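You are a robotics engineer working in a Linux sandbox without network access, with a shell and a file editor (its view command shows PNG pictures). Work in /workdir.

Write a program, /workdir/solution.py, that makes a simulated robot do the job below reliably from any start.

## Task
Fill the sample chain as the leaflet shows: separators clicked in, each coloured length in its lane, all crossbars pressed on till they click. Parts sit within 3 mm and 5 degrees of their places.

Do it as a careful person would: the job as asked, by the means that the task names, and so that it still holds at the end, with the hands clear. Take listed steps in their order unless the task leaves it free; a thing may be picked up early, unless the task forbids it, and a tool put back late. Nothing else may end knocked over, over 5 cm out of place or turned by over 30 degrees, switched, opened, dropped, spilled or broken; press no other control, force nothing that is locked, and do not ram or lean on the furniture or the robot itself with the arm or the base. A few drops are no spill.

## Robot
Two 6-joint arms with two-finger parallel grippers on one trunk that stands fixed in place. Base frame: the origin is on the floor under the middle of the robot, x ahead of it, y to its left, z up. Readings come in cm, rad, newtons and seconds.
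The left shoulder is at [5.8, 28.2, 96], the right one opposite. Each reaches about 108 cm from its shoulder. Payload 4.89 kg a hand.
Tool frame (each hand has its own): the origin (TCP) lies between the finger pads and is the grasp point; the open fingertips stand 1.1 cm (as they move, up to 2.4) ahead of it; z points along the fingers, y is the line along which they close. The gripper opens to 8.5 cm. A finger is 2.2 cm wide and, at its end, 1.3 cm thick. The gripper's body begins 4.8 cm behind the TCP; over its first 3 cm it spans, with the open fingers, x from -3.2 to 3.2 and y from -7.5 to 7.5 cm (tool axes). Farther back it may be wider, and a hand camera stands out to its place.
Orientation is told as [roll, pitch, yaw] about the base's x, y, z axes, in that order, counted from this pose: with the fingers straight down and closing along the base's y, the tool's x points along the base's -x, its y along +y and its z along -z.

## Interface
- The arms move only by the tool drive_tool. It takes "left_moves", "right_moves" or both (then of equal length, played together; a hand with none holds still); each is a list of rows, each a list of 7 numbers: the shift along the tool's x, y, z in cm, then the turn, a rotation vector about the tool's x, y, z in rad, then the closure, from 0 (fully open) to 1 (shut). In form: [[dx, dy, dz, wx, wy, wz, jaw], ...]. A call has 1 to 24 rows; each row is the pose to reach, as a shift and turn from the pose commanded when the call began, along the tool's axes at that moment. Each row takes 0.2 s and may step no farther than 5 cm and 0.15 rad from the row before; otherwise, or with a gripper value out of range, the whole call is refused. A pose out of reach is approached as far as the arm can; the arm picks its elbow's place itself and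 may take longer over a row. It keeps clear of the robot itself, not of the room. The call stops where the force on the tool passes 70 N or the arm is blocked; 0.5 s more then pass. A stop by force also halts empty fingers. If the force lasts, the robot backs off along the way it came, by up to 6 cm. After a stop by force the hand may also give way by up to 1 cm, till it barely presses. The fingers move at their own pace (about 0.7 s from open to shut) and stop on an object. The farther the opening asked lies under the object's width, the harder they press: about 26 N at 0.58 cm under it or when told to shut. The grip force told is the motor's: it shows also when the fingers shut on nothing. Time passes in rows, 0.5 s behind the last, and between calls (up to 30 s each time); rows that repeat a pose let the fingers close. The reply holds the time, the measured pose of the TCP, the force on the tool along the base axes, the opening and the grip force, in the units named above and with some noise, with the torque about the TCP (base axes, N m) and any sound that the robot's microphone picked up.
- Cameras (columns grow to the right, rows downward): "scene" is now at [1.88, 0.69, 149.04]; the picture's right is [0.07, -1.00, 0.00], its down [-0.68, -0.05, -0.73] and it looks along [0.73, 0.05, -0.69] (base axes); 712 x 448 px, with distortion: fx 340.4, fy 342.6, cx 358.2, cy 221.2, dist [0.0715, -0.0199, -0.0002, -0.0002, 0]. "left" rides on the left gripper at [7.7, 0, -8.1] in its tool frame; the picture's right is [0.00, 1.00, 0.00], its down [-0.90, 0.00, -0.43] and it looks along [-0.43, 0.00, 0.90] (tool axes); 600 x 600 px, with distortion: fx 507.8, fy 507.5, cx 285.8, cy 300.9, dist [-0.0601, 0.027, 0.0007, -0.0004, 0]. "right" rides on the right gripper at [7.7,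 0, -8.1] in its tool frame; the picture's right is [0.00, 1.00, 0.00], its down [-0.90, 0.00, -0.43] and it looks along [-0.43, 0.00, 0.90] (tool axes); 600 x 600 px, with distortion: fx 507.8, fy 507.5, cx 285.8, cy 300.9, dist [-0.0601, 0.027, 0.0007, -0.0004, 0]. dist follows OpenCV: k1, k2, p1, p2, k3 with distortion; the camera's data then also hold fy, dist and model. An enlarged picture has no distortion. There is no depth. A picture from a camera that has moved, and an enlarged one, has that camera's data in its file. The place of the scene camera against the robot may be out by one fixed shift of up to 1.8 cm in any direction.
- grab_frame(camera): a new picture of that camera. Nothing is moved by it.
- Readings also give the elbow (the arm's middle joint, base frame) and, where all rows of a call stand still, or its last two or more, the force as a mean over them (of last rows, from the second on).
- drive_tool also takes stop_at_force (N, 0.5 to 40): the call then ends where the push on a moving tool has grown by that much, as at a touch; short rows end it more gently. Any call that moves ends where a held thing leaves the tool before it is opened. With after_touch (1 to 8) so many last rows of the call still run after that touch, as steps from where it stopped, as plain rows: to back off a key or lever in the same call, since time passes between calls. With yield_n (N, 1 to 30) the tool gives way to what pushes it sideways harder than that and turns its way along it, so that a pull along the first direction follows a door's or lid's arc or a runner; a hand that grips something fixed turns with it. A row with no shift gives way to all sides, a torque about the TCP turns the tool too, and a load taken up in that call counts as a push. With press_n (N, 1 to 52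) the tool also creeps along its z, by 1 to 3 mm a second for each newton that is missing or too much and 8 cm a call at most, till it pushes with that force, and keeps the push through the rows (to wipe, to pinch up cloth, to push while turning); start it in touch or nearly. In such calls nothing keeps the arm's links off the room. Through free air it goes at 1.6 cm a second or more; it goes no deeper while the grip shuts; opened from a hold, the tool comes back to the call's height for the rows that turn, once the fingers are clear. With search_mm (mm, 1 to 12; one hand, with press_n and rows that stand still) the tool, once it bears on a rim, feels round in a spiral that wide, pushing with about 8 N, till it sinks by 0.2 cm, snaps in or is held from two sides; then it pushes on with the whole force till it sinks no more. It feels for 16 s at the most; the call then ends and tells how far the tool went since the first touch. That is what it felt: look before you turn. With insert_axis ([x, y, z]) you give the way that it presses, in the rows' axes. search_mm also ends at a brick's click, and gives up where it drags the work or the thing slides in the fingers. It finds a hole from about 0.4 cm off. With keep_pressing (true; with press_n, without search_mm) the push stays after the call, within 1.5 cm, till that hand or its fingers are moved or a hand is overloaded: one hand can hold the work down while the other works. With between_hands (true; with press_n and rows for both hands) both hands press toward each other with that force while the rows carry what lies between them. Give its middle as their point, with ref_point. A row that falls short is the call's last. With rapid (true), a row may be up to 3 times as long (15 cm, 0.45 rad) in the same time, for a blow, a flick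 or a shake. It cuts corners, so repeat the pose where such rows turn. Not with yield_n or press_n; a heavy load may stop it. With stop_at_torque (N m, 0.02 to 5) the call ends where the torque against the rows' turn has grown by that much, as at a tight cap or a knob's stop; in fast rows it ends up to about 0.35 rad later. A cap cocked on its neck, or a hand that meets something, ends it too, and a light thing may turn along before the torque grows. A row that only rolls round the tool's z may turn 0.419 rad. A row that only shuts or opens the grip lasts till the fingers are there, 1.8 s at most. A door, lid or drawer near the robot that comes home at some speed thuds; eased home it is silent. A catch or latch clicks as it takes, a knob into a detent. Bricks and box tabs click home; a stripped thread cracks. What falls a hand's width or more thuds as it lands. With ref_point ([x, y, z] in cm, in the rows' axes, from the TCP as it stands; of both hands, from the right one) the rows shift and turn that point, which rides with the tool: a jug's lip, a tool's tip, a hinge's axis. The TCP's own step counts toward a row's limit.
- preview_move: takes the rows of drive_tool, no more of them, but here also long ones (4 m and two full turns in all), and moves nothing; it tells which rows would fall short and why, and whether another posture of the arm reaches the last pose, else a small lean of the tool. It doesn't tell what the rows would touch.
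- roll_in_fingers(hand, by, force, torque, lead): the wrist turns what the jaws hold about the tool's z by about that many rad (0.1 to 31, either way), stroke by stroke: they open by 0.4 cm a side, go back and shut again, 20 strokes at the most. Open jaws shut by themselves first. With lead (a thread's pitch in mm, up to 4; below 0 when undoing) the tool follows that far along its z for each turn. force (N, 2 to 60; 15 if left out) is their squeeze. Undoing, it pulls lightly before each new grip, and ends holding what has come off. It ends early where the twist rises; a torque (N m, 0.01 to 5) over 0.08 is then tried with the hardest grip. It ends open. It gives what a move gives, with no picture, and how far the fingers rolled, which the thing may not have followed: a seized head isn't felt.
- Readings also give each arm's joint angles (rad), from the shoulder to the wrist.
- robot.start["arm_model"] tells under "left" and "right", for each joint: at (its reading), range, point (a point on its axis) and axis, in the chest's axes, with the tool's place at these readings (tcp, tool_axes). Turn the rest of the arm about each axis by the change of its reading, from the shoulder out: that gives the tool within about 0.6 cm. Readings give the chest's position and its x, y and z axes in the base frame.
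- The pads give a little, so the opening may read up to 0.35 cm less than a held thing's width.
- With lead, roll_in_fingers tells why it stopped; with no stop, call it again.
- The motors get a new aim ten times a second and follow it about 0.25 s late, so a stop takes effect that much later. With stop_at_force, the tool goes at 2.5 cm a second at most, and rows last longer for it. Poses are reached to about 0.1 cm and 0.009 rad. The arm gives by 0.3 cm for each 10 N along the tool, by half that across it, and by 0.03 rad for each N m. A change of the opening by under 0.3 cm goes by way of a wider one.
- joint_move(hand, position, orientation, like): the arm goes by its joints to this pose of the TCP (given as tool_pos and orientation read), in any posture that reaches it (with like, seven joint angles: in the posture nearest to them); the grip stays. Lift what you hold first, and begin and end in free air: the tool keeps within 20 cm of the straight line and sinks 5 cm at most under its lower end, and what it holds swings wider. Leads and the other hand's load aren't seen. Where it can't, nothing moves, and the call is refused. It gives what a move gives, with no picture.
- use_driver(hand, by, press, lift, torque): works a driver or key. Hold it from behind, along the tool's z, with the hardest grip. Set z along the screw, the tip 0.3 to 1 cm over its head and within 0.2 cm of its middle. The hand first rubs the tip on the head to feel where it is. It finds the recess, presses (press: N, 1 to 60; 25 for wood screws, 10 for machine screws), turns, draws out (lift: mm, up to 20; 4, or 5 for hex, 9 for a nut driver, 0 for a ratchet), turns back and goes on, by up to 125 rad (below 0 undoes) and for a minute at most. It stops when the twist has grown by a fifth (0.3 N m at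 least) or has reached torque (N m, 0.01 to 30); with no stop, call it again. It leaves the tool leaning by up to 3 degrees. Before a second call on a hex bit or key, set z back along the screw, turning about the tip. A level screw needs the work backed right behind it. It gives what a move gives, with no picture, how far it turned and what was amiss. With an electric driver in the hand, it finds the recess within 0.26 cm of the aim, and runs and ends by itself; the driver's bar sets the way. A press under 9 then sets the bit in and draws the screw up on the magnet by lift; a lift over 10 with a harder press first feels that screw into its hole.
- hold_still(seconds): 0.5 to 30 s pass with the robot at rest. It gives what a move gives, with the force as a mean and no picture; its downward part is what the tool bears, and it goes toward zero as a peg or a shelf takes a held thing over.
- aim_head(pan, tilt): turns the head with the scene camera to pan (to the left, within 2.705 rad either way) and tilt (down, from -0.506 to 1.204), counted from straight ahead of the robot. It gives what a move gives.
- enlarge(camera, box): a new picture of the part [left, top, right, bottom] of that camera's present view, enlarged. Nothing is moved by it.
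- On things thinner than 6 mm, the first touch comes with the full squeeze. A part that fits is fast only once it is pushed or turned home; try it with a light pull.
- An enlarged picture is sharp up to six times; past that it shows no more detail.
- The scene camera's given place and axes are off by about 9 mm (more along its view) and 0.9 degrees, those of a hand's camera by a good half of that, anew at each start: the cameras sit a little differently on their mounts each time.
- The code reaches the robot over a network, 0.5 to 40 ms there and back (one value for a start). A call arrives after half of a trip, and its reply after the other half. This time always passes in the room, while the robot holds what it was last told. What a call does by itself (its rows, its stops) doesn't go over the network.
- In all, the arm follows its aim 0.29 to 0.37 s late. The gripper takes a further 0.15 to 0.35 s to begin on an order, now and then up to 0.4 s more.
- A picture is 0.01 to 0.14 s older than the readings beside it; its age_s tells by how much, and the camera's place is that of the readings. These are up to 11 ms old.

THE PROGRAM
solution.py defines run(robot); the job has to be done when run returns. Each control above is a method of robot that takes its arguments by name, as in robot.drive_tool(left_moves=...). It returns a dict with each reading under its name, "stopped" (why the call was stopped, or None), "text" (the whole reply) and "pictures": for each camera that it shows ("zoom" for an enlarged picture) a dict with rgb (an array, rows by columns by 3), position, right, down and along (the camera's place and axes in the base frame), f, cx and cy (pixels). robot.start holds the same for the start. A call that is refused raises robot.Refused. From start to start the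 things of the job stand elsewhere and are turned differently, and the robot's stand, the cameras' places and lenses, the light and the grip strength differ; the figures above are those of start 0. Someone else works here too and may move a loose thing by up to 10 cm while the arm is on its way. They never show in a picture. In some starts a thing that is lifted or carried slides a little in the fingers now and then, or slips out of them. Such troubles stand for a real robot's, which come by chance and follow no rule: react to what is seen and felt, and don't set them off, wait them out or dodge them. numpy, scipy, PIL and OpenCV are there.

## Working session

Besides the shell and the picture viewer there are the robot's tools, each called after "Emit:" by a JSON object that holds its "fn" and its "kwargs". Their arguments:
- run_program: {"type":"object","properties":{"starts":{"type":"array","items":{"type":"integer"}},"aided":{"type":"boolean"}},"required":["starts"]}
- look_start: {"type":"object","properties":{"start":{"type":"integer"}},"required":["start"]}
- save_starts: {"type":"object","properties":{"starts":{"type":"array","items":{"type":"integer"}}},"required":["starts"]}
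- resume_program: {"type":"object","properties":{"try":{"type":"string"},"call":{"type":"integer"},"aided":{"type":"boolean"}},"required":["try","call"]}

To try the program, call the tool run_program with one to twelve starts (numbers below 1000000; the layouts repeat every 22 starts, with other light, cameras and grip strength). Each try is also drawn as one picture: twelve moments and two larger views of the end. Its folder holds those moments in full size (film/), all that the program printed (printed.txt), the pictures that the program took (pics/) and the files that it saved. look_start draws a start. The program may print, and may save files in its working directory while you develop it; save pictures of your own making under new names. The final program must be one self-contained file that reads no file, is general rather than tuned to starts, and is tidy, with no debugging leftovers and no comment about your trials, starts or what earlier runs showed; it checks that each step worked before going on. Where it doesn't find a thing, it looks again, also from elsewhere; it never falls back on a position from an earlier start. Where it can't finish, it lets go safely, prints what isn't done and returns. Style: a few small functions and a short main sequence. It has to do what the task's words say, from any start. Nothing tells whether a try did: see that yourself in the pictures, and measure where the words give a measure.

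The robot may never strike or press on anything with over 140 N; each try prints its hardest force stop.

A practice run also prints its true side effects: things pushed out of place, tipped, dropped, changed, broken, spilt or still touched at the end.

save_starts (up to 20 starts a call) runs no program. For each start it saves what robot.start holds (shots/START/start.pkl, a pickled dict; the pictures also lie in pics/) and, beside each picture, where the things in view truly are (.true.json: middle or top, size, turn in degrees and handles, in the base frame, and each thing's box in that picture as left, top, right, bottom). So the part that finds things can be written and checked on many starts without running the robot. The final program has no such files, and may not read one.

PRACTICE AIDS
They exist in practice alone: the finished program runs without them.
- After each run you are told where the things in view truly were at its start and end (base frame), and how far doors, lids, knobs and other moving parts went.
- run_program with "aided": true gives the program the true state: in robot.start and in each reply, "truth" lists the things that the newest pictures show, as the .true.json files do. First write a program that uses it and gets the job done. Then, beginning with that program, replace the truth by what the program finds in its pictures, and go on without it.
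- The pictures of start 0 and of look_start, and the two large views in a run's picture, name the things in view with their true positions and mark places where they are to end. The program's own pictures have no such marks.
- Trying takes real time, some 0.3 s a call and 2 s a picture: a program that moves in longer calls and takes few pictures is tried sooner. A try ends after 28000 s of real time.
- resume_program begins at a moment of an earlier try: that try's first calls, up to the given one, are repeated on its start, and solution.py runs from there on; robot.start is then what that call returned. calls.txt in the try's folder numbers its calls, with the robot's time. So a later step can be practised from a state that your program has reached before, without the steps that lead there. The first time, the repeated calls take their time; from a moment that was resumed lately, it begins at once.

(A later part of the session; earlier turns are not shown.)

Emit:
{"fn": "run_program", "kwargs": {"starts": [1,2,0], "aided": true}}

```text
start 1: the program ran to its end; ended at 2113 s after 952 calls; force stops 0; side effects: none; picture: runs/016_start1/film.png
truly, at the start (base frame, cm): orange servo cable sample middle [90.5, -1.3, 76.2], turned -104.0 degrees; blue air hose sample middle [97.5, -3.1, 76.0], turned -104.0 degrees; grey control cable sample middle [94.0, -2.2, 76.1], turned -104.0 degrees; green encoder cable sample middle [87.0, -0.5, 76.0], turned -104.0 degrees; separator middle [81.5, 26.4, 76.3], turned -63.0 degrees; separator middle [84.0, 21.4, 76.3], turned -63.0 degrees; separator middle [85.5, 28.4, 76.3], turned -63.0 degrees; separator middle [88.0, 23.4, 76.3], turned -63.0 degrees; separator middle [89.5, 30.5,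 76.3], turned -63.0 degrees; separator middle [92.0, 25.4, 76.3], turned -63.0 degrees; crossbar middle [78.7, -32.5, 75.7], turned -34.0 degrees; crossbar middle [84.7, -37.1, 75.7], turned 166.0 degrees; crossbar middle [64.2, -33.8, 74.6], turned -1.0 degrees; crossbar middle [95.3, -42.0, 75.7], turned 162.0 degrees; crossbar middle [95.0, -25.0, 74.6], turned -61.0 degrees; crossbar stand middle [86.1, -37.4, 74.9], turned -98.0 degrees
truly, at the end (base frame, cm): orange servo cable sample middle [90.5, -1.3, 76.2], turned -104.0 degrees; blue air hose sample middle [97.5, -3.1, 76.0], turned -104.0 degrees; grey control cable sample middle [94.0, -2.2, 76.1], turned -104.0 degrees; green encoder cable sample middle [87.0, -0.5, 76.0], turned -104.0 degrees; separator middle [70.9, -10.6, 76.7], turned -90.0 degrees; separator middle [73.5, 0.6, 76.7], turned -90.0 degrees; separator middle [73.5, -10.6, 76.7], turned -89.0 degrees; separator middle [76.1, 0.6, 76.7], turned -90.0 degrees; separator middle [76.1, -10.6, 76.7], turned -90.0 degrees; separator middle [91.6, 24.1, 75.3], turned 60.0 degrees; crossbar middle [78.7, -32.5, 75.7], turned -34.0 degrees; crossbar middle [84.7, -37.1, 75.7], turned 166.0 degrees; crossbar middle [64.2, -33.8, 74.6], turned -1.0 degrees; crossbar middle [95.3, -42.0, 75.7], turned 162.0 degrees; crossbar middle [95.0, -25.0, 74.6], turned -61.0 degrees; crossbar stand middle [86.1, -37.4, 74.9], turned -98.0 degrees
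      ~~~~~~~~~~~~~~~~~~~~~~~~~~~~~~~~^^^
  File "solution.py", line 1211, in run
    fill(bench, {SEPARATOR: slot})
    ~~~~^^^^^^^^^^^^^^^^^^^^^^^^^^
  File "solution.py", line 1195, in fill
    advance(bench, seats)
    ~~~~~~~^^^^^^^^^^^^^^
  File "solution.py", line 1252, in w
    pre=before(*a,**k) if before else None
        ~~~~~~^^^^^^^^
  File "solution.py", line 1286, in _adv
    if _S['fails']>_S.get('maxfail',3): raise RuntimeError('too many failures (dev)')
                                        ^^^^^^^^^^^^^^^^^^^^^^^^^^^^^^^^^^^^^^^^^^^^^
RuntimeError: too many failures (dev)

seated 5 calls 952 retries ['the separator slipped out.', 'the separator is not where it was.', 'the separator is not where it was.', 'the separator is not where it was.']

start 2: the program ran to its end; ended at 2329 s after 1053 calls; force stops 0; side effects: none; picture: runs/016_start2/film.png
truly, at the start (base frame, cm): orange servo cable sample middle [72.2, 0.0, 76.4], turned 93.0 degrees; blue air hose sample middle [96.1, 11.2, 76.0], turned -91.0 degrees; grey control cable sample middle [92.5, 11.2, 76.1], turned -91.0 degrees; green encoder cable sample middle [85.3, 11.3, 76.0], turned -91.0 degrees; separator middle [70.5, 35.0, 76.3], turned -86.0 degrees; separator middle [70.9, 29.4, 76.3], turned -86.0 degrees; separator middle [75.0, 35.3, 76.3], turned -86.0 degrees; separator middle [75.4, 29.7, 76.3], turned -86.0 degrees; separator middle [79.5, 35.6, 76.3], turned -86.0 degrees; separator middle [79.9, 30.0, 76.3], turned -86.0 degrees; crossbar middle [64.1, -15.3, 74.9], turned 176.0 degrees; crossbar middle [76.0, -29.3, 75.7], turned 170.0 degrees; crossbar middle [88.5, -37.5, 74.6], turned 135.0 degrees; crossbar middle [102.2,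 -23.9, 74.6], turned 110.0 degrees; crossbar middle [88.5, -22.8, 75.5], turned -19.0 degrees; separator stand middle [75.2, 32.5, 74.6], turned -86.0 degrees
truly, at the end (base frame, cm): orange servo cable sample middle [69.7, 5.1, 76.4], turned 91.0 degrees; blue air hose sample middle [72.3, 4.9, 76.2], turned -90.0 degrees; grey control cable sample middle [74.8, 5.0, 76.3], turned -90.0 degrees; green encoder cable sample middle [77.3, 5.0, 76.2], turned -89.0 degrees; separator middle [70.9, 10.6, 76.7], turned -90.0 degrees; separator middle [76.1, -0.6, 76.7], turned -90.0 degrees; separator middle [73.5, 10.6, 76.7], turned -90.0 degrees; separator middle [73.5, -0.6, 76.7], turned -90.0 degrees; separator middle [76.1, 10.6, 76.7], turned -89.0 degrees; separator middle [70.9, -0.6, 76.7], turned -90.0 degrees; crossbar middle [73.5, 5.0, 78.4], turned -90.0 degrees; crossbar middle [73.5, 10.6, 78.4], turned -90.0 degrees; crossbar middle [73.5, 16.2, 78.4], turned -90.0 degrees; crossbar middle [73.5, -6.2, 78.4], turned 90.0 degrees; crossbar middle [73.5, -0.6, 78.4], turned -90.0 degrees
seated 15 calls 1053 retries ['the fingers missed the crossbar.', 'the fingers missed the crossbar.']

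start 0: the program ran to its end; ended at 2984 s after 1314 calls; force stops 0; side effects: none; picture: runs/016_start0/film.png
truly, at the start (base frame, cm): orange servo cable sample middle [93.2, 15.4, 76.2], turned -79.0 degrees; blue air hose sample middle [102.2, 5.1, 76.0], turned -81.0 degrees; grey control cable sample middle [98.7, 4.5, 76.1], turned -81.0 degrees; green encoder cable sample middle [91.6, 3.4, 76.0], turned -81.0 degrees; separator middle [75.3, 37.9, 76.3], turned -120.0 degrees; separator middle [72.5, 33.1, 76.3], turned -120.0 degrees; separator middle [79.2, 35.7, 76.3], turned -120.0 degrees; separator middle [76.4, 30.8, 76.3], turned -120.0 degrees; separator middle [83.1, 33.4, 76.3], turned -120.0 degrees; separator middle [80.3, 28.6, 76.3], turned -120.0 degrees; crossbar middle [72.5, -27.4, 75.4], turned 19.0 degrees; crossbar middle [102.4, -27.1, 74.6], turned -120.0 degrees; crossbar middle [80.7, -27.0, 75.7], turned 33.0 degrees; crossbar middle [78.2, -8.1, 75.6], turned -2.0 degrees; crossbar middle [88.7, -25.7, 75.7], turned 27.0 degrees; separator stand middle [77.8, 33.2, 74.6], turned -120.0 degrees
truly, at the end (base frame, cm): orange servo cable sample middle [74.5, 5.0, 76.4], turned -90.0 degrees; blue air hose sample middle [77.3, 5.0, 76.2], turned -91.0 degrees; grey control cable sample middle [79.7, 5.0, 76.3], turned -90.0 degrees; green encoder cable sample middle [82.4, 5.0, 76.2], turned -90.0 degrees; separator middle [75.9, 10.6, 76.7], turned -90.0 degrees; separator middle [81.1, 10.6, 76.7], turned -90.0 degrees; separator middle [78.5, 10.6, 76.7], turned -90.0 degrees; separator middle [78.5, -0.6, 76.7], turned -90.0 degrees; separator middle [75.9, -0.6, 76.7], turned -90.0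 degrees; separator middle [81.1, -0.6, 76.7], turned -90.0 degrees; crossbar middle [78.5, 5.0, 78.4], turned 90.0 degrees; crossbar middle [78.5, 16.2, 78.4], turned -90.0 degrees; crossbar middle [78.5, 10.6, 78.4], turned 90.0 degrees; crossbar middle [78.5, -0.6, 78.4], turned 90.0 degrees; crossbar middle [88.7, -25.7, 75.7], turned 27.0 degrees; cable rest middle [96.9, 4.2, 75.0], turned -81.0 degrees
un)(r)
         ~~~~~~~~~~~~~~~~~~~~~~~~~~~~~~~~^^^
  File "solution.py", line 1215, in run
    fill(bench, {BAR: notch})
    ~~~~^^^^^^^^^^^^^^^^^^^^^
  File "solution.py", line 1195, in fill
    advance(bench, seats)
    ~~~~~~~^^^^^^^^^^^^^^
  File "solution.py", line 1252, in w
    pre=before(*a,**k) if before else None
        ~~~~~~^^^^^^^^
  File "solution.py", line 1286, in _adv
    if _S['fails']>_S.get('maxfail',3): raise RuntimeError('too many failures (dev)')
                                        ^^^^^^^^^^^^^^^^^^^^^^^^^^^^^^^^^^^^^^^^^^^^^
RuntimeError: too many failures (dev)

seated 14 calls 1314 retries ["something is in the hand's way.", "something is in the hand's way.", 'the crossbar is not where it was.', 'no crossbar could be found or reached.']
```

```bash
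cd /workdir; cut -c1-215 runs/016_start2/log.txt | grep -v "check_sockets" | sed 's/ \+/ /g' | head -150
```

```text
#17 calibrated left (73.50 4.90 74.01 | yaw 0 xz 0.00 yz 0.00 zz 1.00) [-0.56 0.07 0.04 -0. 0. -0.01] [1. 0.88 0.79] 3.1s
#31 calibrated right (73.49 5.06 73.83 | yaw -0 xz 0.00 yz 0.00 zz 1.00) [-0.84 0.48 -0.04 -0. -0.01 0.01] [1. 0.93 0.85] 3.1s
#37 find blue length x1
 #45 measure l blue length sup 1.00 (22.59 6.13 1.98 | yaw 89 xz -0.00 yz 0.00 zz 1.00) moved 0.35 2.8s T:err [-0.04 -0.07 -0.02] yaw -91.0 tilt 0
#45 find grey length x1
 #51 measure l grey length sup 0.91 (19.00 6.15 2.08 | yaw 89 xz -0.00 yz 0.00 zz 1.00) moved 0.34 3.6s T:err [-0.03 -0.07 -0.02] yaw -91.0 tilt 0
#51 find orange length x1
 #61 measure r orange length sup 1.00 (-1.32 -5.04 1.29 | yaw 93 xz -0.08 yz 0.00 zz 1.00) moved 1.27 1.9s T:err [-0.05 0.02 -1.11] yaw 93.0 tilt 0
#61 find green length x1
 #70 measure l green length sup 0.98 (11.80 6.30 2.02 | yaw 89 xz 0.00 yz 0.00 zz 1.00) moved 0.30 2.5s T:err [-0.03 -0.05 0.02] yaw -91.0 tilt 0
#70 find stand x1
 #77 measure l stand sup 0.73 (1.79 27.54 0.60 | yaw 4 xz -0.00 yz 0.00 zz 1.00) moved 0.29 0.4s T:err [-0.03 -0.05 0. ] yaw -86.0 tilt 0
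#77 find tray x1
 #85 measure r tray sup 0.70 (6.86 -32.21 0.40 | yaw 176 xz -0.00 yz -0.00 zz 1.00) moved 0.33 0.6s T:err [-0.04 0.03 0. ] yaw -94.0 tilt 0
#85 find rack x1
 #95 measure l rack sup 0.48 (17.19 6.32 0.40 | yaw 89 xz 0.00 yz 0.00 zz 1.00) moved 0.71 0.7s T:err [-0.04 -0. 0.15] yaw -91.0 tilt 0
 #102 measure l rack sup 0.22 (11.08 5.46 0.40 | yaw 89 xz -0.00 yz 0.00 zz 1.00) moved 5.42 0.6s T:none
 #110 measure l rack sup 0.27 (11.16 6.55 0.40 | yaw 89 xz 0.00 yz -0.00 zz 1.00) moved 5.06 0.5s T:none
#110 find crossbar x5
 #118 measure r crossbar sup 0.86 (15.09 -42.46 0.12 | yaw 45 xz -0.00 yz -0.26 zz -0.97) moved 1.74 2.5s T:err [ 0.09 -0.06 0.14] yaw 135.0 tilt 180
 #126 measure r crossbar sup 0.85 (-9.89 -20.30 1.15 | yaw 86 xz -0.00 yz -0.92 zz 0.39) moved 0.26 2.8s T:err [0.04 0.04 0. ] yaw 176.0 tilt 66
 #133 measure r crossbar sup 0.82 (28.76 -28.80 1.35 | yaw 20 xz -0.00 yz 0.07 zz 1.00) moved 1.36 2.6s T:err [-0.04 0.12 0.1 ] yaw 110.0 tilt 0
 #142 measure l crossbar sup 0.45 (37.55 55.14 -0.45 | yaw 89 xz -0.02 yz 0.99 zz 0.16) moved 3.29 2.3s T:err [ 8.32 84.07 -1.16] yaw 110.0 tilt 0
 #150 measure r crossbar sup 0.35 (-7.97 -12.77 0.37 | yaw 90 xz -0.02 yz 0.99 zz 0.12) moved 1.14 2.2s T:err [ 0.73 7.61 -0.61] yaw 176.0 tilt 66
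 #157 measure r crossbar sup 0.81 (15.12 -27.60 2.18 | yaw 71 xz -0.17 yz -0.00 zz 0.98) moved 1.97 2.5s T:err [-0. 0.11 0.04] yaw -19.0 tilt 10
 #164 measure r crossbar sup 0.00 (15.09 -27.57 2.22 | yaw 71 xz -0.18 yz -0.05 zz 0.98) moved 1.29 2.3s T:err [0. 0.13 0.08] yaw -19.0 tilt 10
#177 find rack x1
 #184 measure l rack sup 0.48 (17.20 6.30 0.40 | yaw 89 xz 0.00 yz 0.00 zz 1.00) moved 0.28 0.5s T:err [-0.03 -0.02 0.15] yaw -91.0 tilt 0
 #192 measure l rack sup 0.26 (6.18 1.50 0.40 | yaw 179 xz -0.00 yz 0.00 zz 1.00) moved 0.82 0.5s T:err [-11.05 -4.82 0.15] yaw -91.0 tilt 0
 #199 measure l rack sup 0.24 (22.11 11.16 0.40 | yaw 180 xz 0.00 yz -0.00 zz 1.00) moved 3.41 0.7s T:err [4.88 4.84 0.15] yaw -91.0 tilt 0
#199 find crossbar x1
 #207 measure r crossbar sup 0.81 (2.65 -34.25 2.46 | yaw 80 xz -0.00 yz 0.01 zz 1.00) moved 1.36 2.6s T:err [0.04 0.1 0.11] yaw 170.0 tilt 0
#207 t485 real 784 cpu 69 ADVANCE separator [ 2.6 -5.6 4.3] seated 0
 #216 measure l orange length sup 0.97 (-1.35 -5.04 2.40 | yaw 93 xz 0.00 yz 0.00 zz 1.00) moved 1.12 2.3s T:err [-0.04 -0.14 0. ] yaw 93.0 tilt 0
 #216 PICK left orange length cost 0.36 open 3.0 toolz [-0. 0. -1.] held [0. 0. 1.87] -> (15.00 38.00 0.80 | yaw 180 xz 0.00 yz 0.00 zz 1.00)
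 #218 pick fit orange length sup 1.00 step [ 0. -0.02 -0. -0. 0. -0. ] T:err [-0.02 -0.14 0. ] yaw 93.0 tilt 0
 #225 put_down
 #228 t536 l {'stop_at_force': 1.5} at [14.99 38.07 2.76] load [15.01 38.06 0.79] F [ 0.1 -0.5 0.5] w 1.58 None stopped in row 10 (left hand): the force on the tool changed by as much as was asked; the commande
#230 t539 real 862 cpu 73 ADVANCE separator [ 2.6 -5.6 4.3] seated 0
 #237 measure l separator sup 0.76 (-2.50 24.48 3.90 | yaw 4 xz -0.00 yz 0.00 zz 1.00) moved 0.04 0.1s T:err [-0.01 -0.03 0. ] yaw -86.0 tilt 0
 #237 PICK left separator cost 0.01 open 3.4 toolz [-0. 0. -1.] held [-0. 0. 0.8] -> (2.60 -5.60 4.30 | yaw 0 xz 0.00 yz 0.00 zz 1.00)
 #239 pick fit separator sup 0.73 step [ 0.09 -0.05 0. -0. -0. 0. ] T:err [ 0.08 -0.07 0. ] yaw -86.0 tilt 0
 #252 t584 l {'press_n': 14, 'search_mm': 4} at [ 2.68 -5.51 5.14] load [ 2.67 -5.52 4.28] F [0.4 0.4 1. ] w 2.0 snap stopped in row 4 (left hand): it sank and bears again, or is held from two sides; the command
#254 t587 real 935 cpu 80 ADVANCE separator [ 0. -5.6 4.3] seated 1
 #261 measure l separator sup 0.77 (1.98 24.75 3.90 | yaw 4 xz -0.00 yz 0.00 zz 1.00) moved 0.00 0.1s T:err [-0.03 -0.04 0. ] yaw -86.0 tilt 0
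 #261 PICK left separator cost 0.01 open 3.4 toolz [-0. 0. -1.] held [-0. 0. 0.8] -> (0.00 -5.60 4.30 | yaw 0 xz 0.00 yz 0.00 zz 1.00)
 #263 pick fit separator sup 0.71 step [ 0.09 -0.05 0. 0. -0. -0. ] T:err [ 0.06 -0.08 0. ] yaw -86.0 tilt 0
 #276 t629 l {'press_n': 14, 'search_mm': 4} at [ 0.05 -5.52 5.07] load [ 0.07 -5.53 4.27] F [-1.5 0.3 1.8] w 1.98 snap stopped in row 4 (left hand): it sank and bears again, or is held from two sides; the com
#278 t632 real 1000 cpu 84 ADVANCE separator [-2.6 -5.6 4.3] seated 2
 #285 measure l separator sup 0.78 (6.47 25.02 3.90 | yaw 4 xz -0.00 yz 0.00 zz 1.00) moved 0.04 0.1s T:err [-0.03 -0.05 0. ] yaw -86.0 tilt 0
 #285 PICK left separator cost 0.01 open 3.4 toolz [-0. 0. -1.] held [-0. 0. 0.8] -> (-2.60 -5.60 4.30 | yaw 0 xz 0.00 yz 0.00 zz 1.00)
 #287 pick fit separator sup 0.72 step [ 0.06 -0.03 0. -0. 0. 0. ] T:err [ 0.03 -0.08 0. ] yaw -86.0 tilt 0
 #300 t677 l {'press_n': 14, 'search_mm': 4} at [-2.54 -5.52 5.16] load [-2.58 -5.52 4.3 ] F [-0.7 1. 2. ] w 1.98 snap stopped in row 4 (left hand): it sank and bears again, or is held from two sides; the com
#302 t680 real 1073 cpu 91 ADVANCE separator [2.6 5.6 4.3] seated 3
 #309 measure l separator sup 0.75 (6.10 30.61 3.90 | yaw 4 xz -0.00 yz 0.00 zz 1.00) moved 0.05 0.1s T:err [-0.03 -0.07 0. ] yaw -86.0 tilt 0
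 #309 PICK left separator cost 0.00 open 3.4 toolz [-0. 0. -1.] held [-0. 0. 0.8] -> (2.60 5.60 4.30 | yaw 0 xz 0.00 yz 0.00 zz 1.00)
 #311 pick fit separator sup 0.76 step [ 0.07 -0.01 0. 0. -0. -0. ] T:err [ 0.03 -0.07 0. ] yaw -86.0 tilt 0
 #324 t722 l {'press_n': 14, 'search_mm': 4} at [2.68 5.67 5.06] load [2.67 5.67 4.32] F [-0.8 -0.3 2. ] w 2.04 snap stopped in row 4 (left hand): it sank and bears again, or is held from two sides; the commanded
#326 t726 real 1140 cpu 94 ADVANCE separator [0. 5.6 4.3] seated 4
 #333 measure l separator sup 0.74 (1.58 30.37 3.90 | yaw 4 xz -0.00 yz 0.00 zz 1.00) moved 0.03 0.1s T:err [-0.05 -0.02 0. ] yaw -86.0 tilt 0
 #333 PICK left separator cost 0.00 open 3.4 toolz [-0. 0. -1.] held [-0. 0. 0.8] -> (0.00 5.60 4.30 | yaw 0 xz 0.00 yz 0.00 zz 1.00)
 #335 pick fit separator sup 0.74 step [ 0.13 -0.09 0. 0. -0. -0. ] T:err [ 0.08 -0.1 0. ] yaw -86.0 tilt 0
 #348 t766 l {'press_n': 14, 'search_mm': 4} at [0.03 5.69 5.15] load [0.11 5.69 4.34] F [ 0.7 -0.5 1.4] w 1.99 snap stopped in row 4 (left hand): it sank and bears again, or is held from two sides; the commanded
#350 t769 real 1205 cpu 98 ADVANCE separator [-2.6 5.6 4.3] seated 5
 #357 measure l separator sup 0.79 (-2.87 30.00 3.90 | yaw 4 xz -0.00 yz 0.00 zz 1.00) moved 0.03 0.1s T:err [-0. -0.11 0. ] yaw -86.0 tilt 0
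 #357 PICK left separator cost 0.00 open 3.4 toolz [-0. 0. -1.] held [-0. 0. 0.8] -> (-2.60 5.60 4.30 | yaw 0 xz 0.00 yz 0.00 zz 1.00)
 #359 pick fit separator sup 0.72 step [ 0.09 -0.02 0. -0. -0. 0. ] T:err [ 0.08 -0.12 0. ] yaw -86.0 tilt 0
 #369 t806 l {'press_n': 14, 'search_mm': 4} at [-2.47 5.67 5.17] load [-2.53 5.67 4.28] F [-0.4 1. 0.1] w 2.01 snap stopped in row 4 (left hand): it sank and bears again, or is held from two sides; the com
#371 t809 real 1262 cpu 100 ADVANCE blue length [-1.3 0. 2.2] seated 6
 #377 measure l grey length sup 0.92 (19.00 6.17 2.10 | yaw 89 xz -0.00 yz 0.00 zz 1.00) moved 0.03 2.8s T:err [-0.03 -0.04 0. ] yaw -91.0 tilt 0
 #377 PICK left grey length cost 0.83 open 2.8 toolz [ 0.39 -0.01 -0.92] held [ 0. -0. 1.87] -> (1.30 0.00 2.40 | yaw 90 xz 0.00 yz 0.00 zz 1.00)
 #380 pick fit grey length sup 0.87 step [-0. -0.03 -0. 0. 0. -0. ] T:err [ 0. -0.04 0. ] yaw -91.0 tilt 0
#394 t858 real 1335 cpu 108 ADVANCE blue length [-1.3 0. 2.2] seated 6
 #401 measure l grey length sup 0.67 (1.32 0.05 2.32 | yaw 90 xz 0.00 yz 0.00 zz 1.00) moved 0.06 2.0s T:err [ 0.02 -0.04 0.02] yaw -90.0 tilt 22
#401 t873 real 1359 cpu 111 ADVANCE blue length [-1.3 0. 2.2] seated 7
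 #407 measure l blue length sup 1.00 (22.59 6.11 2.01 | yaw 89 xz -0.00 yz 0.00 zz 1.00) moved 0.04 2.2s T:err [-0.04 -0.09 0.01] yaw -91.0 tilt 0
 #407 PICK left blue length cost 1.68 open 2.6 toolz [ 0.2 -0. -0.98] held [-1. -0. 1.87] -> (-1.30 0.00 3.80 | yaw 90 xz 0.00 yz 0.00 zz 1.00)
 #410 pick fit blue length sup 1.00 step [-0. -0.05 -0. 0. 0. -0. ] T:err [ 0.01 -0.09 0.01] yaw -91.0 tilt 0
#423 t920 real 1426 cpu 118 ADVANCE blue length [-1.3 0. 2.2] seated 7
 #430 measure l blue length sup 0.96 (-1.49 0.04 2.23 | yaw 90 xz 0.00 yz 0.00 zz 1.00) moved 0.20 2.2s T:err [ 0.01 -0.06 0.03] yaw -90.0 tilt 0
 #430 DRAG left at [-1.59 -8.38 5.22] by [ 0.38 -0.09 0. ]
 #436 t949 l {'stop_at_force': 2} at [-1.58 -8.37 5.15] load None F [ 0.1 -1.3 0.7] w 0.0 None stopped in row 13 (left hand): the force on the tool changed by as much as was asked; the commanded pose now l
#438 t952 real 1472 cpu 121 ADVANCE blue length [-1.3 0. 2.2] seated 7
 #445 measure l blue length sup 0.99 (-1.24 -0.05 2.19 | yaw 90 xz 0.00 yz 0.00 zz 1.00) moved 0.27 2.9s T:err [-0.04 -0.06 -0.01] yaw -90.0 tilt 23
#445 t968 real 1497 cpu 125 ADVANCE blue length [-1.3 0. 2.2] seated 8
 #452 measure l green length sup 0.97 (11.79 6.30 1.97 | yaw 89 xz -0.00 yz 0.00 zz 1.00) moved 0.05 2.7s T:err [-0.04 -0.04 -0.03] yaw -91.0 tilt 0
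 #452 PICK left green length cost 2.30 open 2.6 toolz [-0. -0. -1.] held [ 0. -0. 1.87] -> (3.90 0.00 5.90 | yaw 90 xz 0.00 yz 0.00 zz 1.00)
 #454 pick fit green length sup 1.00 step [-0. -0.03 -0. 0. 0. -0. ] T:err [-0.01 -0.04 -0.03] yaw -91.0 tilt 0
#468 t1017 real 1562 cpu 135 ADVANCE blue length [-1.3 0. 2.2] seated 8
 #475 measure l green length sup 0.85 (3.77 0.02 2.62 | yaw 91 xz -0.02 yz 0.00 zz 1.00) moved 0.44 2.1s T:err [-0.04 -0.06 0.42] yaw -89.0 tilt 0
#475 t1031 real 1583 cpu 138 ADVANCE blue length [-1.3 0. 2.2] seated 9
 #483 measure l orange length sup 1.00 (14.88 37.98 0.80 | yaw -180 xz 0.00 yz 0.00 zz 1.00) moved 0.15 2.4s T:err [ 0.02 -0.06 0. ] yaw -180.0 tilt 0
 #483 PICK left orange length cost 2.38 open 3.0 toolz [-0. -0. -1.] held [0. 0. 1.87] -> (-3.90 0.00 5.80 | yaw 90 xz 0.00 yz 0.00 zz 1.00)
 #486 pick fit orange length sup 1.00 step [ 0. 0.03 -0. -0. 0. -0. ] T:err [ 0.02 -0.09 0. ] yaw -180.0 tilt 0
#500 t1085 real 1653 cpu 144 ADVANCE blue length [-1.3 0. 2.2] seated 9
 #507 measure l orange length sup 0.88 (-3.86 -0.21 2.49 | yaw 91 xz 0.01 yz 0.00 zz 1.00) moved 0.23 2.0s T:err [-0.07 -0.12 0.09] yaw 91.0 tilt 0
 #507 DRAG right at [-3.74 -8.5 5.68] by [-0.08 0.41 0. ]
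 #516 t1122 r {'stop_at_force': 2} at [-3.75 -8.52 5.71] load None F [ 0.1 -0.1 0.1] w 0.01 None stopped in row 11 (right hand): the force on the tool changed by as much as was asked; the commanded pose now 
#518 t1126 real 1702 cpu 147 ADVANCE blue length [-1.3 0. 2.2] seated 9
 #525 measure r orange length sup 0.93 (-3.86 0.04 2.56 | yaw 91 xz -0.01 yz 0.00 zz 1.00) moved 0.26 2.1s T:err [-0.07 0.01 0.16] yaw 91.0 tilt 0
#525 t1141 real 1724 cpu 150 ADVANCE crossbar [ 0. -5.6 5. ] seated 10
 #532 measure r crossbar sup 0.80 (15.11 -27.55 2.23 | yaw 71 xz -0.18 yz 0.01 zz 0.98) moved 0.07 2.3s T:err [-0.02 0.15 0.09] yaw -19.0 tilt 10
 #532 PICK right crossbar cost 0.43 open 3.4 toolz [-0. 0.02 -1. ] held [1.52 0. 1.4 ] -> (0.00 -5.60 5.00 | yaw 0 xz 0.00 yz 0.00 zz 1.00)
 #534 pick fit crossbar sup 0.93 step [ 0.03 -0.06 0.01 -0. 0. 0. ] T:err [0.05 0.17 0.09] yaw -19.0 tilt 10
 #541 gauge fit crossbar sup 0.78 step [-0.12 0.06 -0.07 0. 0.05 -0. ] T:err [ 0.03 0.03 -0.01] yaw -90.0 tilt 1
 #544 t1186 r {'press_n': 20, 'search_mm': 4} at [ 1.37 -5.66 6.64] load [ 0.06 -5.68 4.88] F [ 0.3 -0.9 1.4] w 2.02 snap stopped in row 4 (right hand): it sank and bears again, or is held from two sides; the c
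#546 t1188 real 1790 cpu 156 ADVANCE crossbar [0. 5.6 5. ] seated 11
 #553 measure r crossbar sup 0.79 (2.61 -34.23 2.43 | yaw 80 xz -0.00 yz -0.04 zz 1.00) moved 0.05 2.4s T:err [0.03 0.12 0.08] yaw 170.0 tilt 0
 #553 PICK right crossbar cost 0.55 open 3.4 toolz [-0. -0.2 -0.98] held [-0.93 -0. 1.9 ] -> (0.00 5.60 5.00 | yaw 180 xz 0.00 yz 0.00 zz 1.00)
 #555 pick fit crossbar sup 0.70 step [-0.01 -0.03 -0. -0. -0. 0. ] T:err [0.06 0.1 0.08] yaw 170.0 tilt 0
 #562 put_anywhere
 #562 put_down
 #565 t1234 r {'stop_at_force': 1.5} at [ 7.78 -21.96 2.93] load [ 9.03 -21.95 1.36] F [ 0.5 -0.5 0.3] w 2.0 None stopped in row 10 (right hand): the force on the tool changed by as much as was asked; the c
#567 t1238 real 1854 cpu 162 ADVANCE crossbar [0. 5.6 5. ] seated 11
 #574 measure r crossbar sup 0.81 (9.04 -21.87 1.34 | yaw -0 xz 0.01 yz -0.07 zz 1.00) moved 0.09 2.4s T:err [-0.03 0.02 0.09] yaw -90.0 tilt 0
 #574 PICK right crossbar cost 0.35 open 3.4 toolz [ 0.2 -0.07 -0.98] held [-0.93 0. 1.9 ] -> (0.00 5.60 5.00 | yaw 0 xz 0.00 yz 0.00 zz 1.00)
 #576 pick fit crossbar sup 0.97 step [ 0.03 -0.02 -0. 0. -0. 0. ] T:err [-0. -0.01 0.09] yaw -90.0 tilt 0
 #583 put_anywhere
 #583 put_down
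 #586 t1278 r {'stop_at_force': 1.5} at [ 7.8 -21.98 2.94] load [ 9.02 -21.97 1.37] F [ 1. -0.7 0.8] w 1.98 None stopped in row 9 (right hand): the force on the tool changed by as much as was asked; the c
#588 t1282 real 1910 cpu 167 ADVANCE crossbar [0. 5.6 5. ] seated 11
 #596 measure r crossbar sup 0.81 (9.02 -21.90 1.36 | yaw -0 xz 0.01 yz -0.08 zz 1.00) moved 0.07 2.8s T:err [-0.04 -0.02 0.11] yaw -90.0 tilt 0
 #596 PICK right crossbar cost 0.36 open 3.4 toolz [ 0.2 -0.08 -0.98] held [-0.93 0. 1.9 ] -> (0.00 5.60 5.00 | yaw 0 xz 0.00 yz 0.00 zz 1.00)
 #598 pick fit crossbar sup 0.74 step [ 0.02 -0.03 -0. 0. -0. 0. ] T:err [-0.02 -0.04 0.11] yaw -90.0 tilt 0
 #605 put_anywhere
 #605 put_down
 #608 t1326 r {'stop_at_force': 1.5} at [ 7.71 -22.04 3.05] load [ 8.99 -22.02 1.44] F [0.7 0.5 0. ] w 1.97 None stopped in row 9 (right hand): the force on the tool changed by as much as was asked; the comm
#610 t1329 real 1973 cpu 173 ADVANCE crossbar [0. 5.6 5. ] seated 11
 #618 measure r crossbar sup 0.83 (8.95 -21.87 1.35 | yaw 0 xz 0.01 yz -0.06 zz 1.00) moved 0.17 2.9s T:err [-0.01 0.02 0.11] yaw -90.0 tilt 0
 #618 PICK right crossbar cost 0.35 open 3.4 toolz [ 0.2 -0.06 -0.98] held [-0.93 0. 1.9 ] -> (0.00 5.60 5.00 | yaw 0 xz 0.00 yz 0.00 zz 1.00)
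 #620 pick fit crossbar sup 0.96 step [-0.02 -0.01 -0. 0. -0. 0. ] T:err [-0.03 0.01 0.11] yaw -90.0 tilt 0
 #628 gauge fit crossbar sup 0.44 step [ 0.11 0.05 0.04 0. 0.03 -0. ] T:err [0.06 0.04 0.09] yaw -90.0 tilt 4
 #634 t1379 r {'press_n': 20, 'search_mm': 4} at [-1.34 5.56 6.66] load [0.02 5.54 5.04] F [0.6 1.1 1.2] w 1.99 snap stopped in row 4 (right hand): it sank and bears again, or is held from two sides; the command
#636 t1381 real 2043 cpu 178 ADVANCE crossbar [0. 0. 5.] seated 12
 #646 measure l crossbar sup 0.86 (-10.04 -20.22 1.18 | yaw 86 xz -0.01 yz -0.91 zz 0.42) moved 0.17 2.4s T:err [ 0.03 -0.1 0.01] yaw 176.0 tilt 66
 #646 DRAG left at [-10.02 -20.22 4.48] by [ 1.6 -0.11 0. ]
 #651 t1419 l {'stop_at_force': 2} at [-10.01 -20.22 4.39] load None F [-0.4 -0.4 0.6] w 0.0 None stopped in row 14 (left hand): the force on the tool changed by as much as was asked; the commanded pose now l
#653 t1424 real 2095 cpu 183 ADVANCE crossbar [0. 0. 5.] seated 12
 #661 measure l crossbar sup 0.88 (-11.45 -20.12 0.04 | yaw 88 xz 0.00 yz 0.14 zz -0.99) moved 1.82 2.3s T:err [-0.06 -0.07 0.08] yaw -2.0 tilt 180
 #661 PICK right crossbar cost 8.47 open 5.2 toolz [-0.1 0.37 -0.93] held [2.18 0. 4.21] -> (-2.00 0.00 14.00 | yaw 0 xz 1.00 yz 0.00 zz 0.00)
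 #665 pick fit crossbar sup 0.98 step [-0.08 0.17 0.02 -0. -0. 0. ] T:err [-0.04 0.08 0.08] yaw -2.0 tilt 180
Trying again: the fingers missed the crossbar.
 #671 let_go
#680 find stand x1
 #688 measure l stand sup 0.80 (1.80 27.40 0.60 | yaw 5 xz -0.00 yz 0.00 zz 1.00) moved 0.32 0.4s T:err [-0.02 -0.09 0. ] yaw -86.0 tilt 0
#688 find tray x1
 #696 measure r tray sup 0.74 (6.85 -32.22 0.40 | yaw 176 xz -0.00 yz -0.00 zz 1.00) moved 0.32 0.6s T:err [-0.04 0.02 0. ] yaw -94.0 tilt 0
#696 find rack x1
 #706 measure l rack sup 0.48 (17.23 6.30 0.40 | yaw 89 xz 0.00 yz -0.00 zz 1.00) moved 0.79 0.7s T:err [ 0. -0.02 0.15] yaw -91.0 tilt 0
 #714 measure l rack sup 0.22 (9.88 1.39 0.40 | yaw 179 xz -0.00 yz 0.00 zz 1.00) moved 0.40 0.5s T:err [-7.35 -4.94 0.15] yaw -91.0 tilt 0
```

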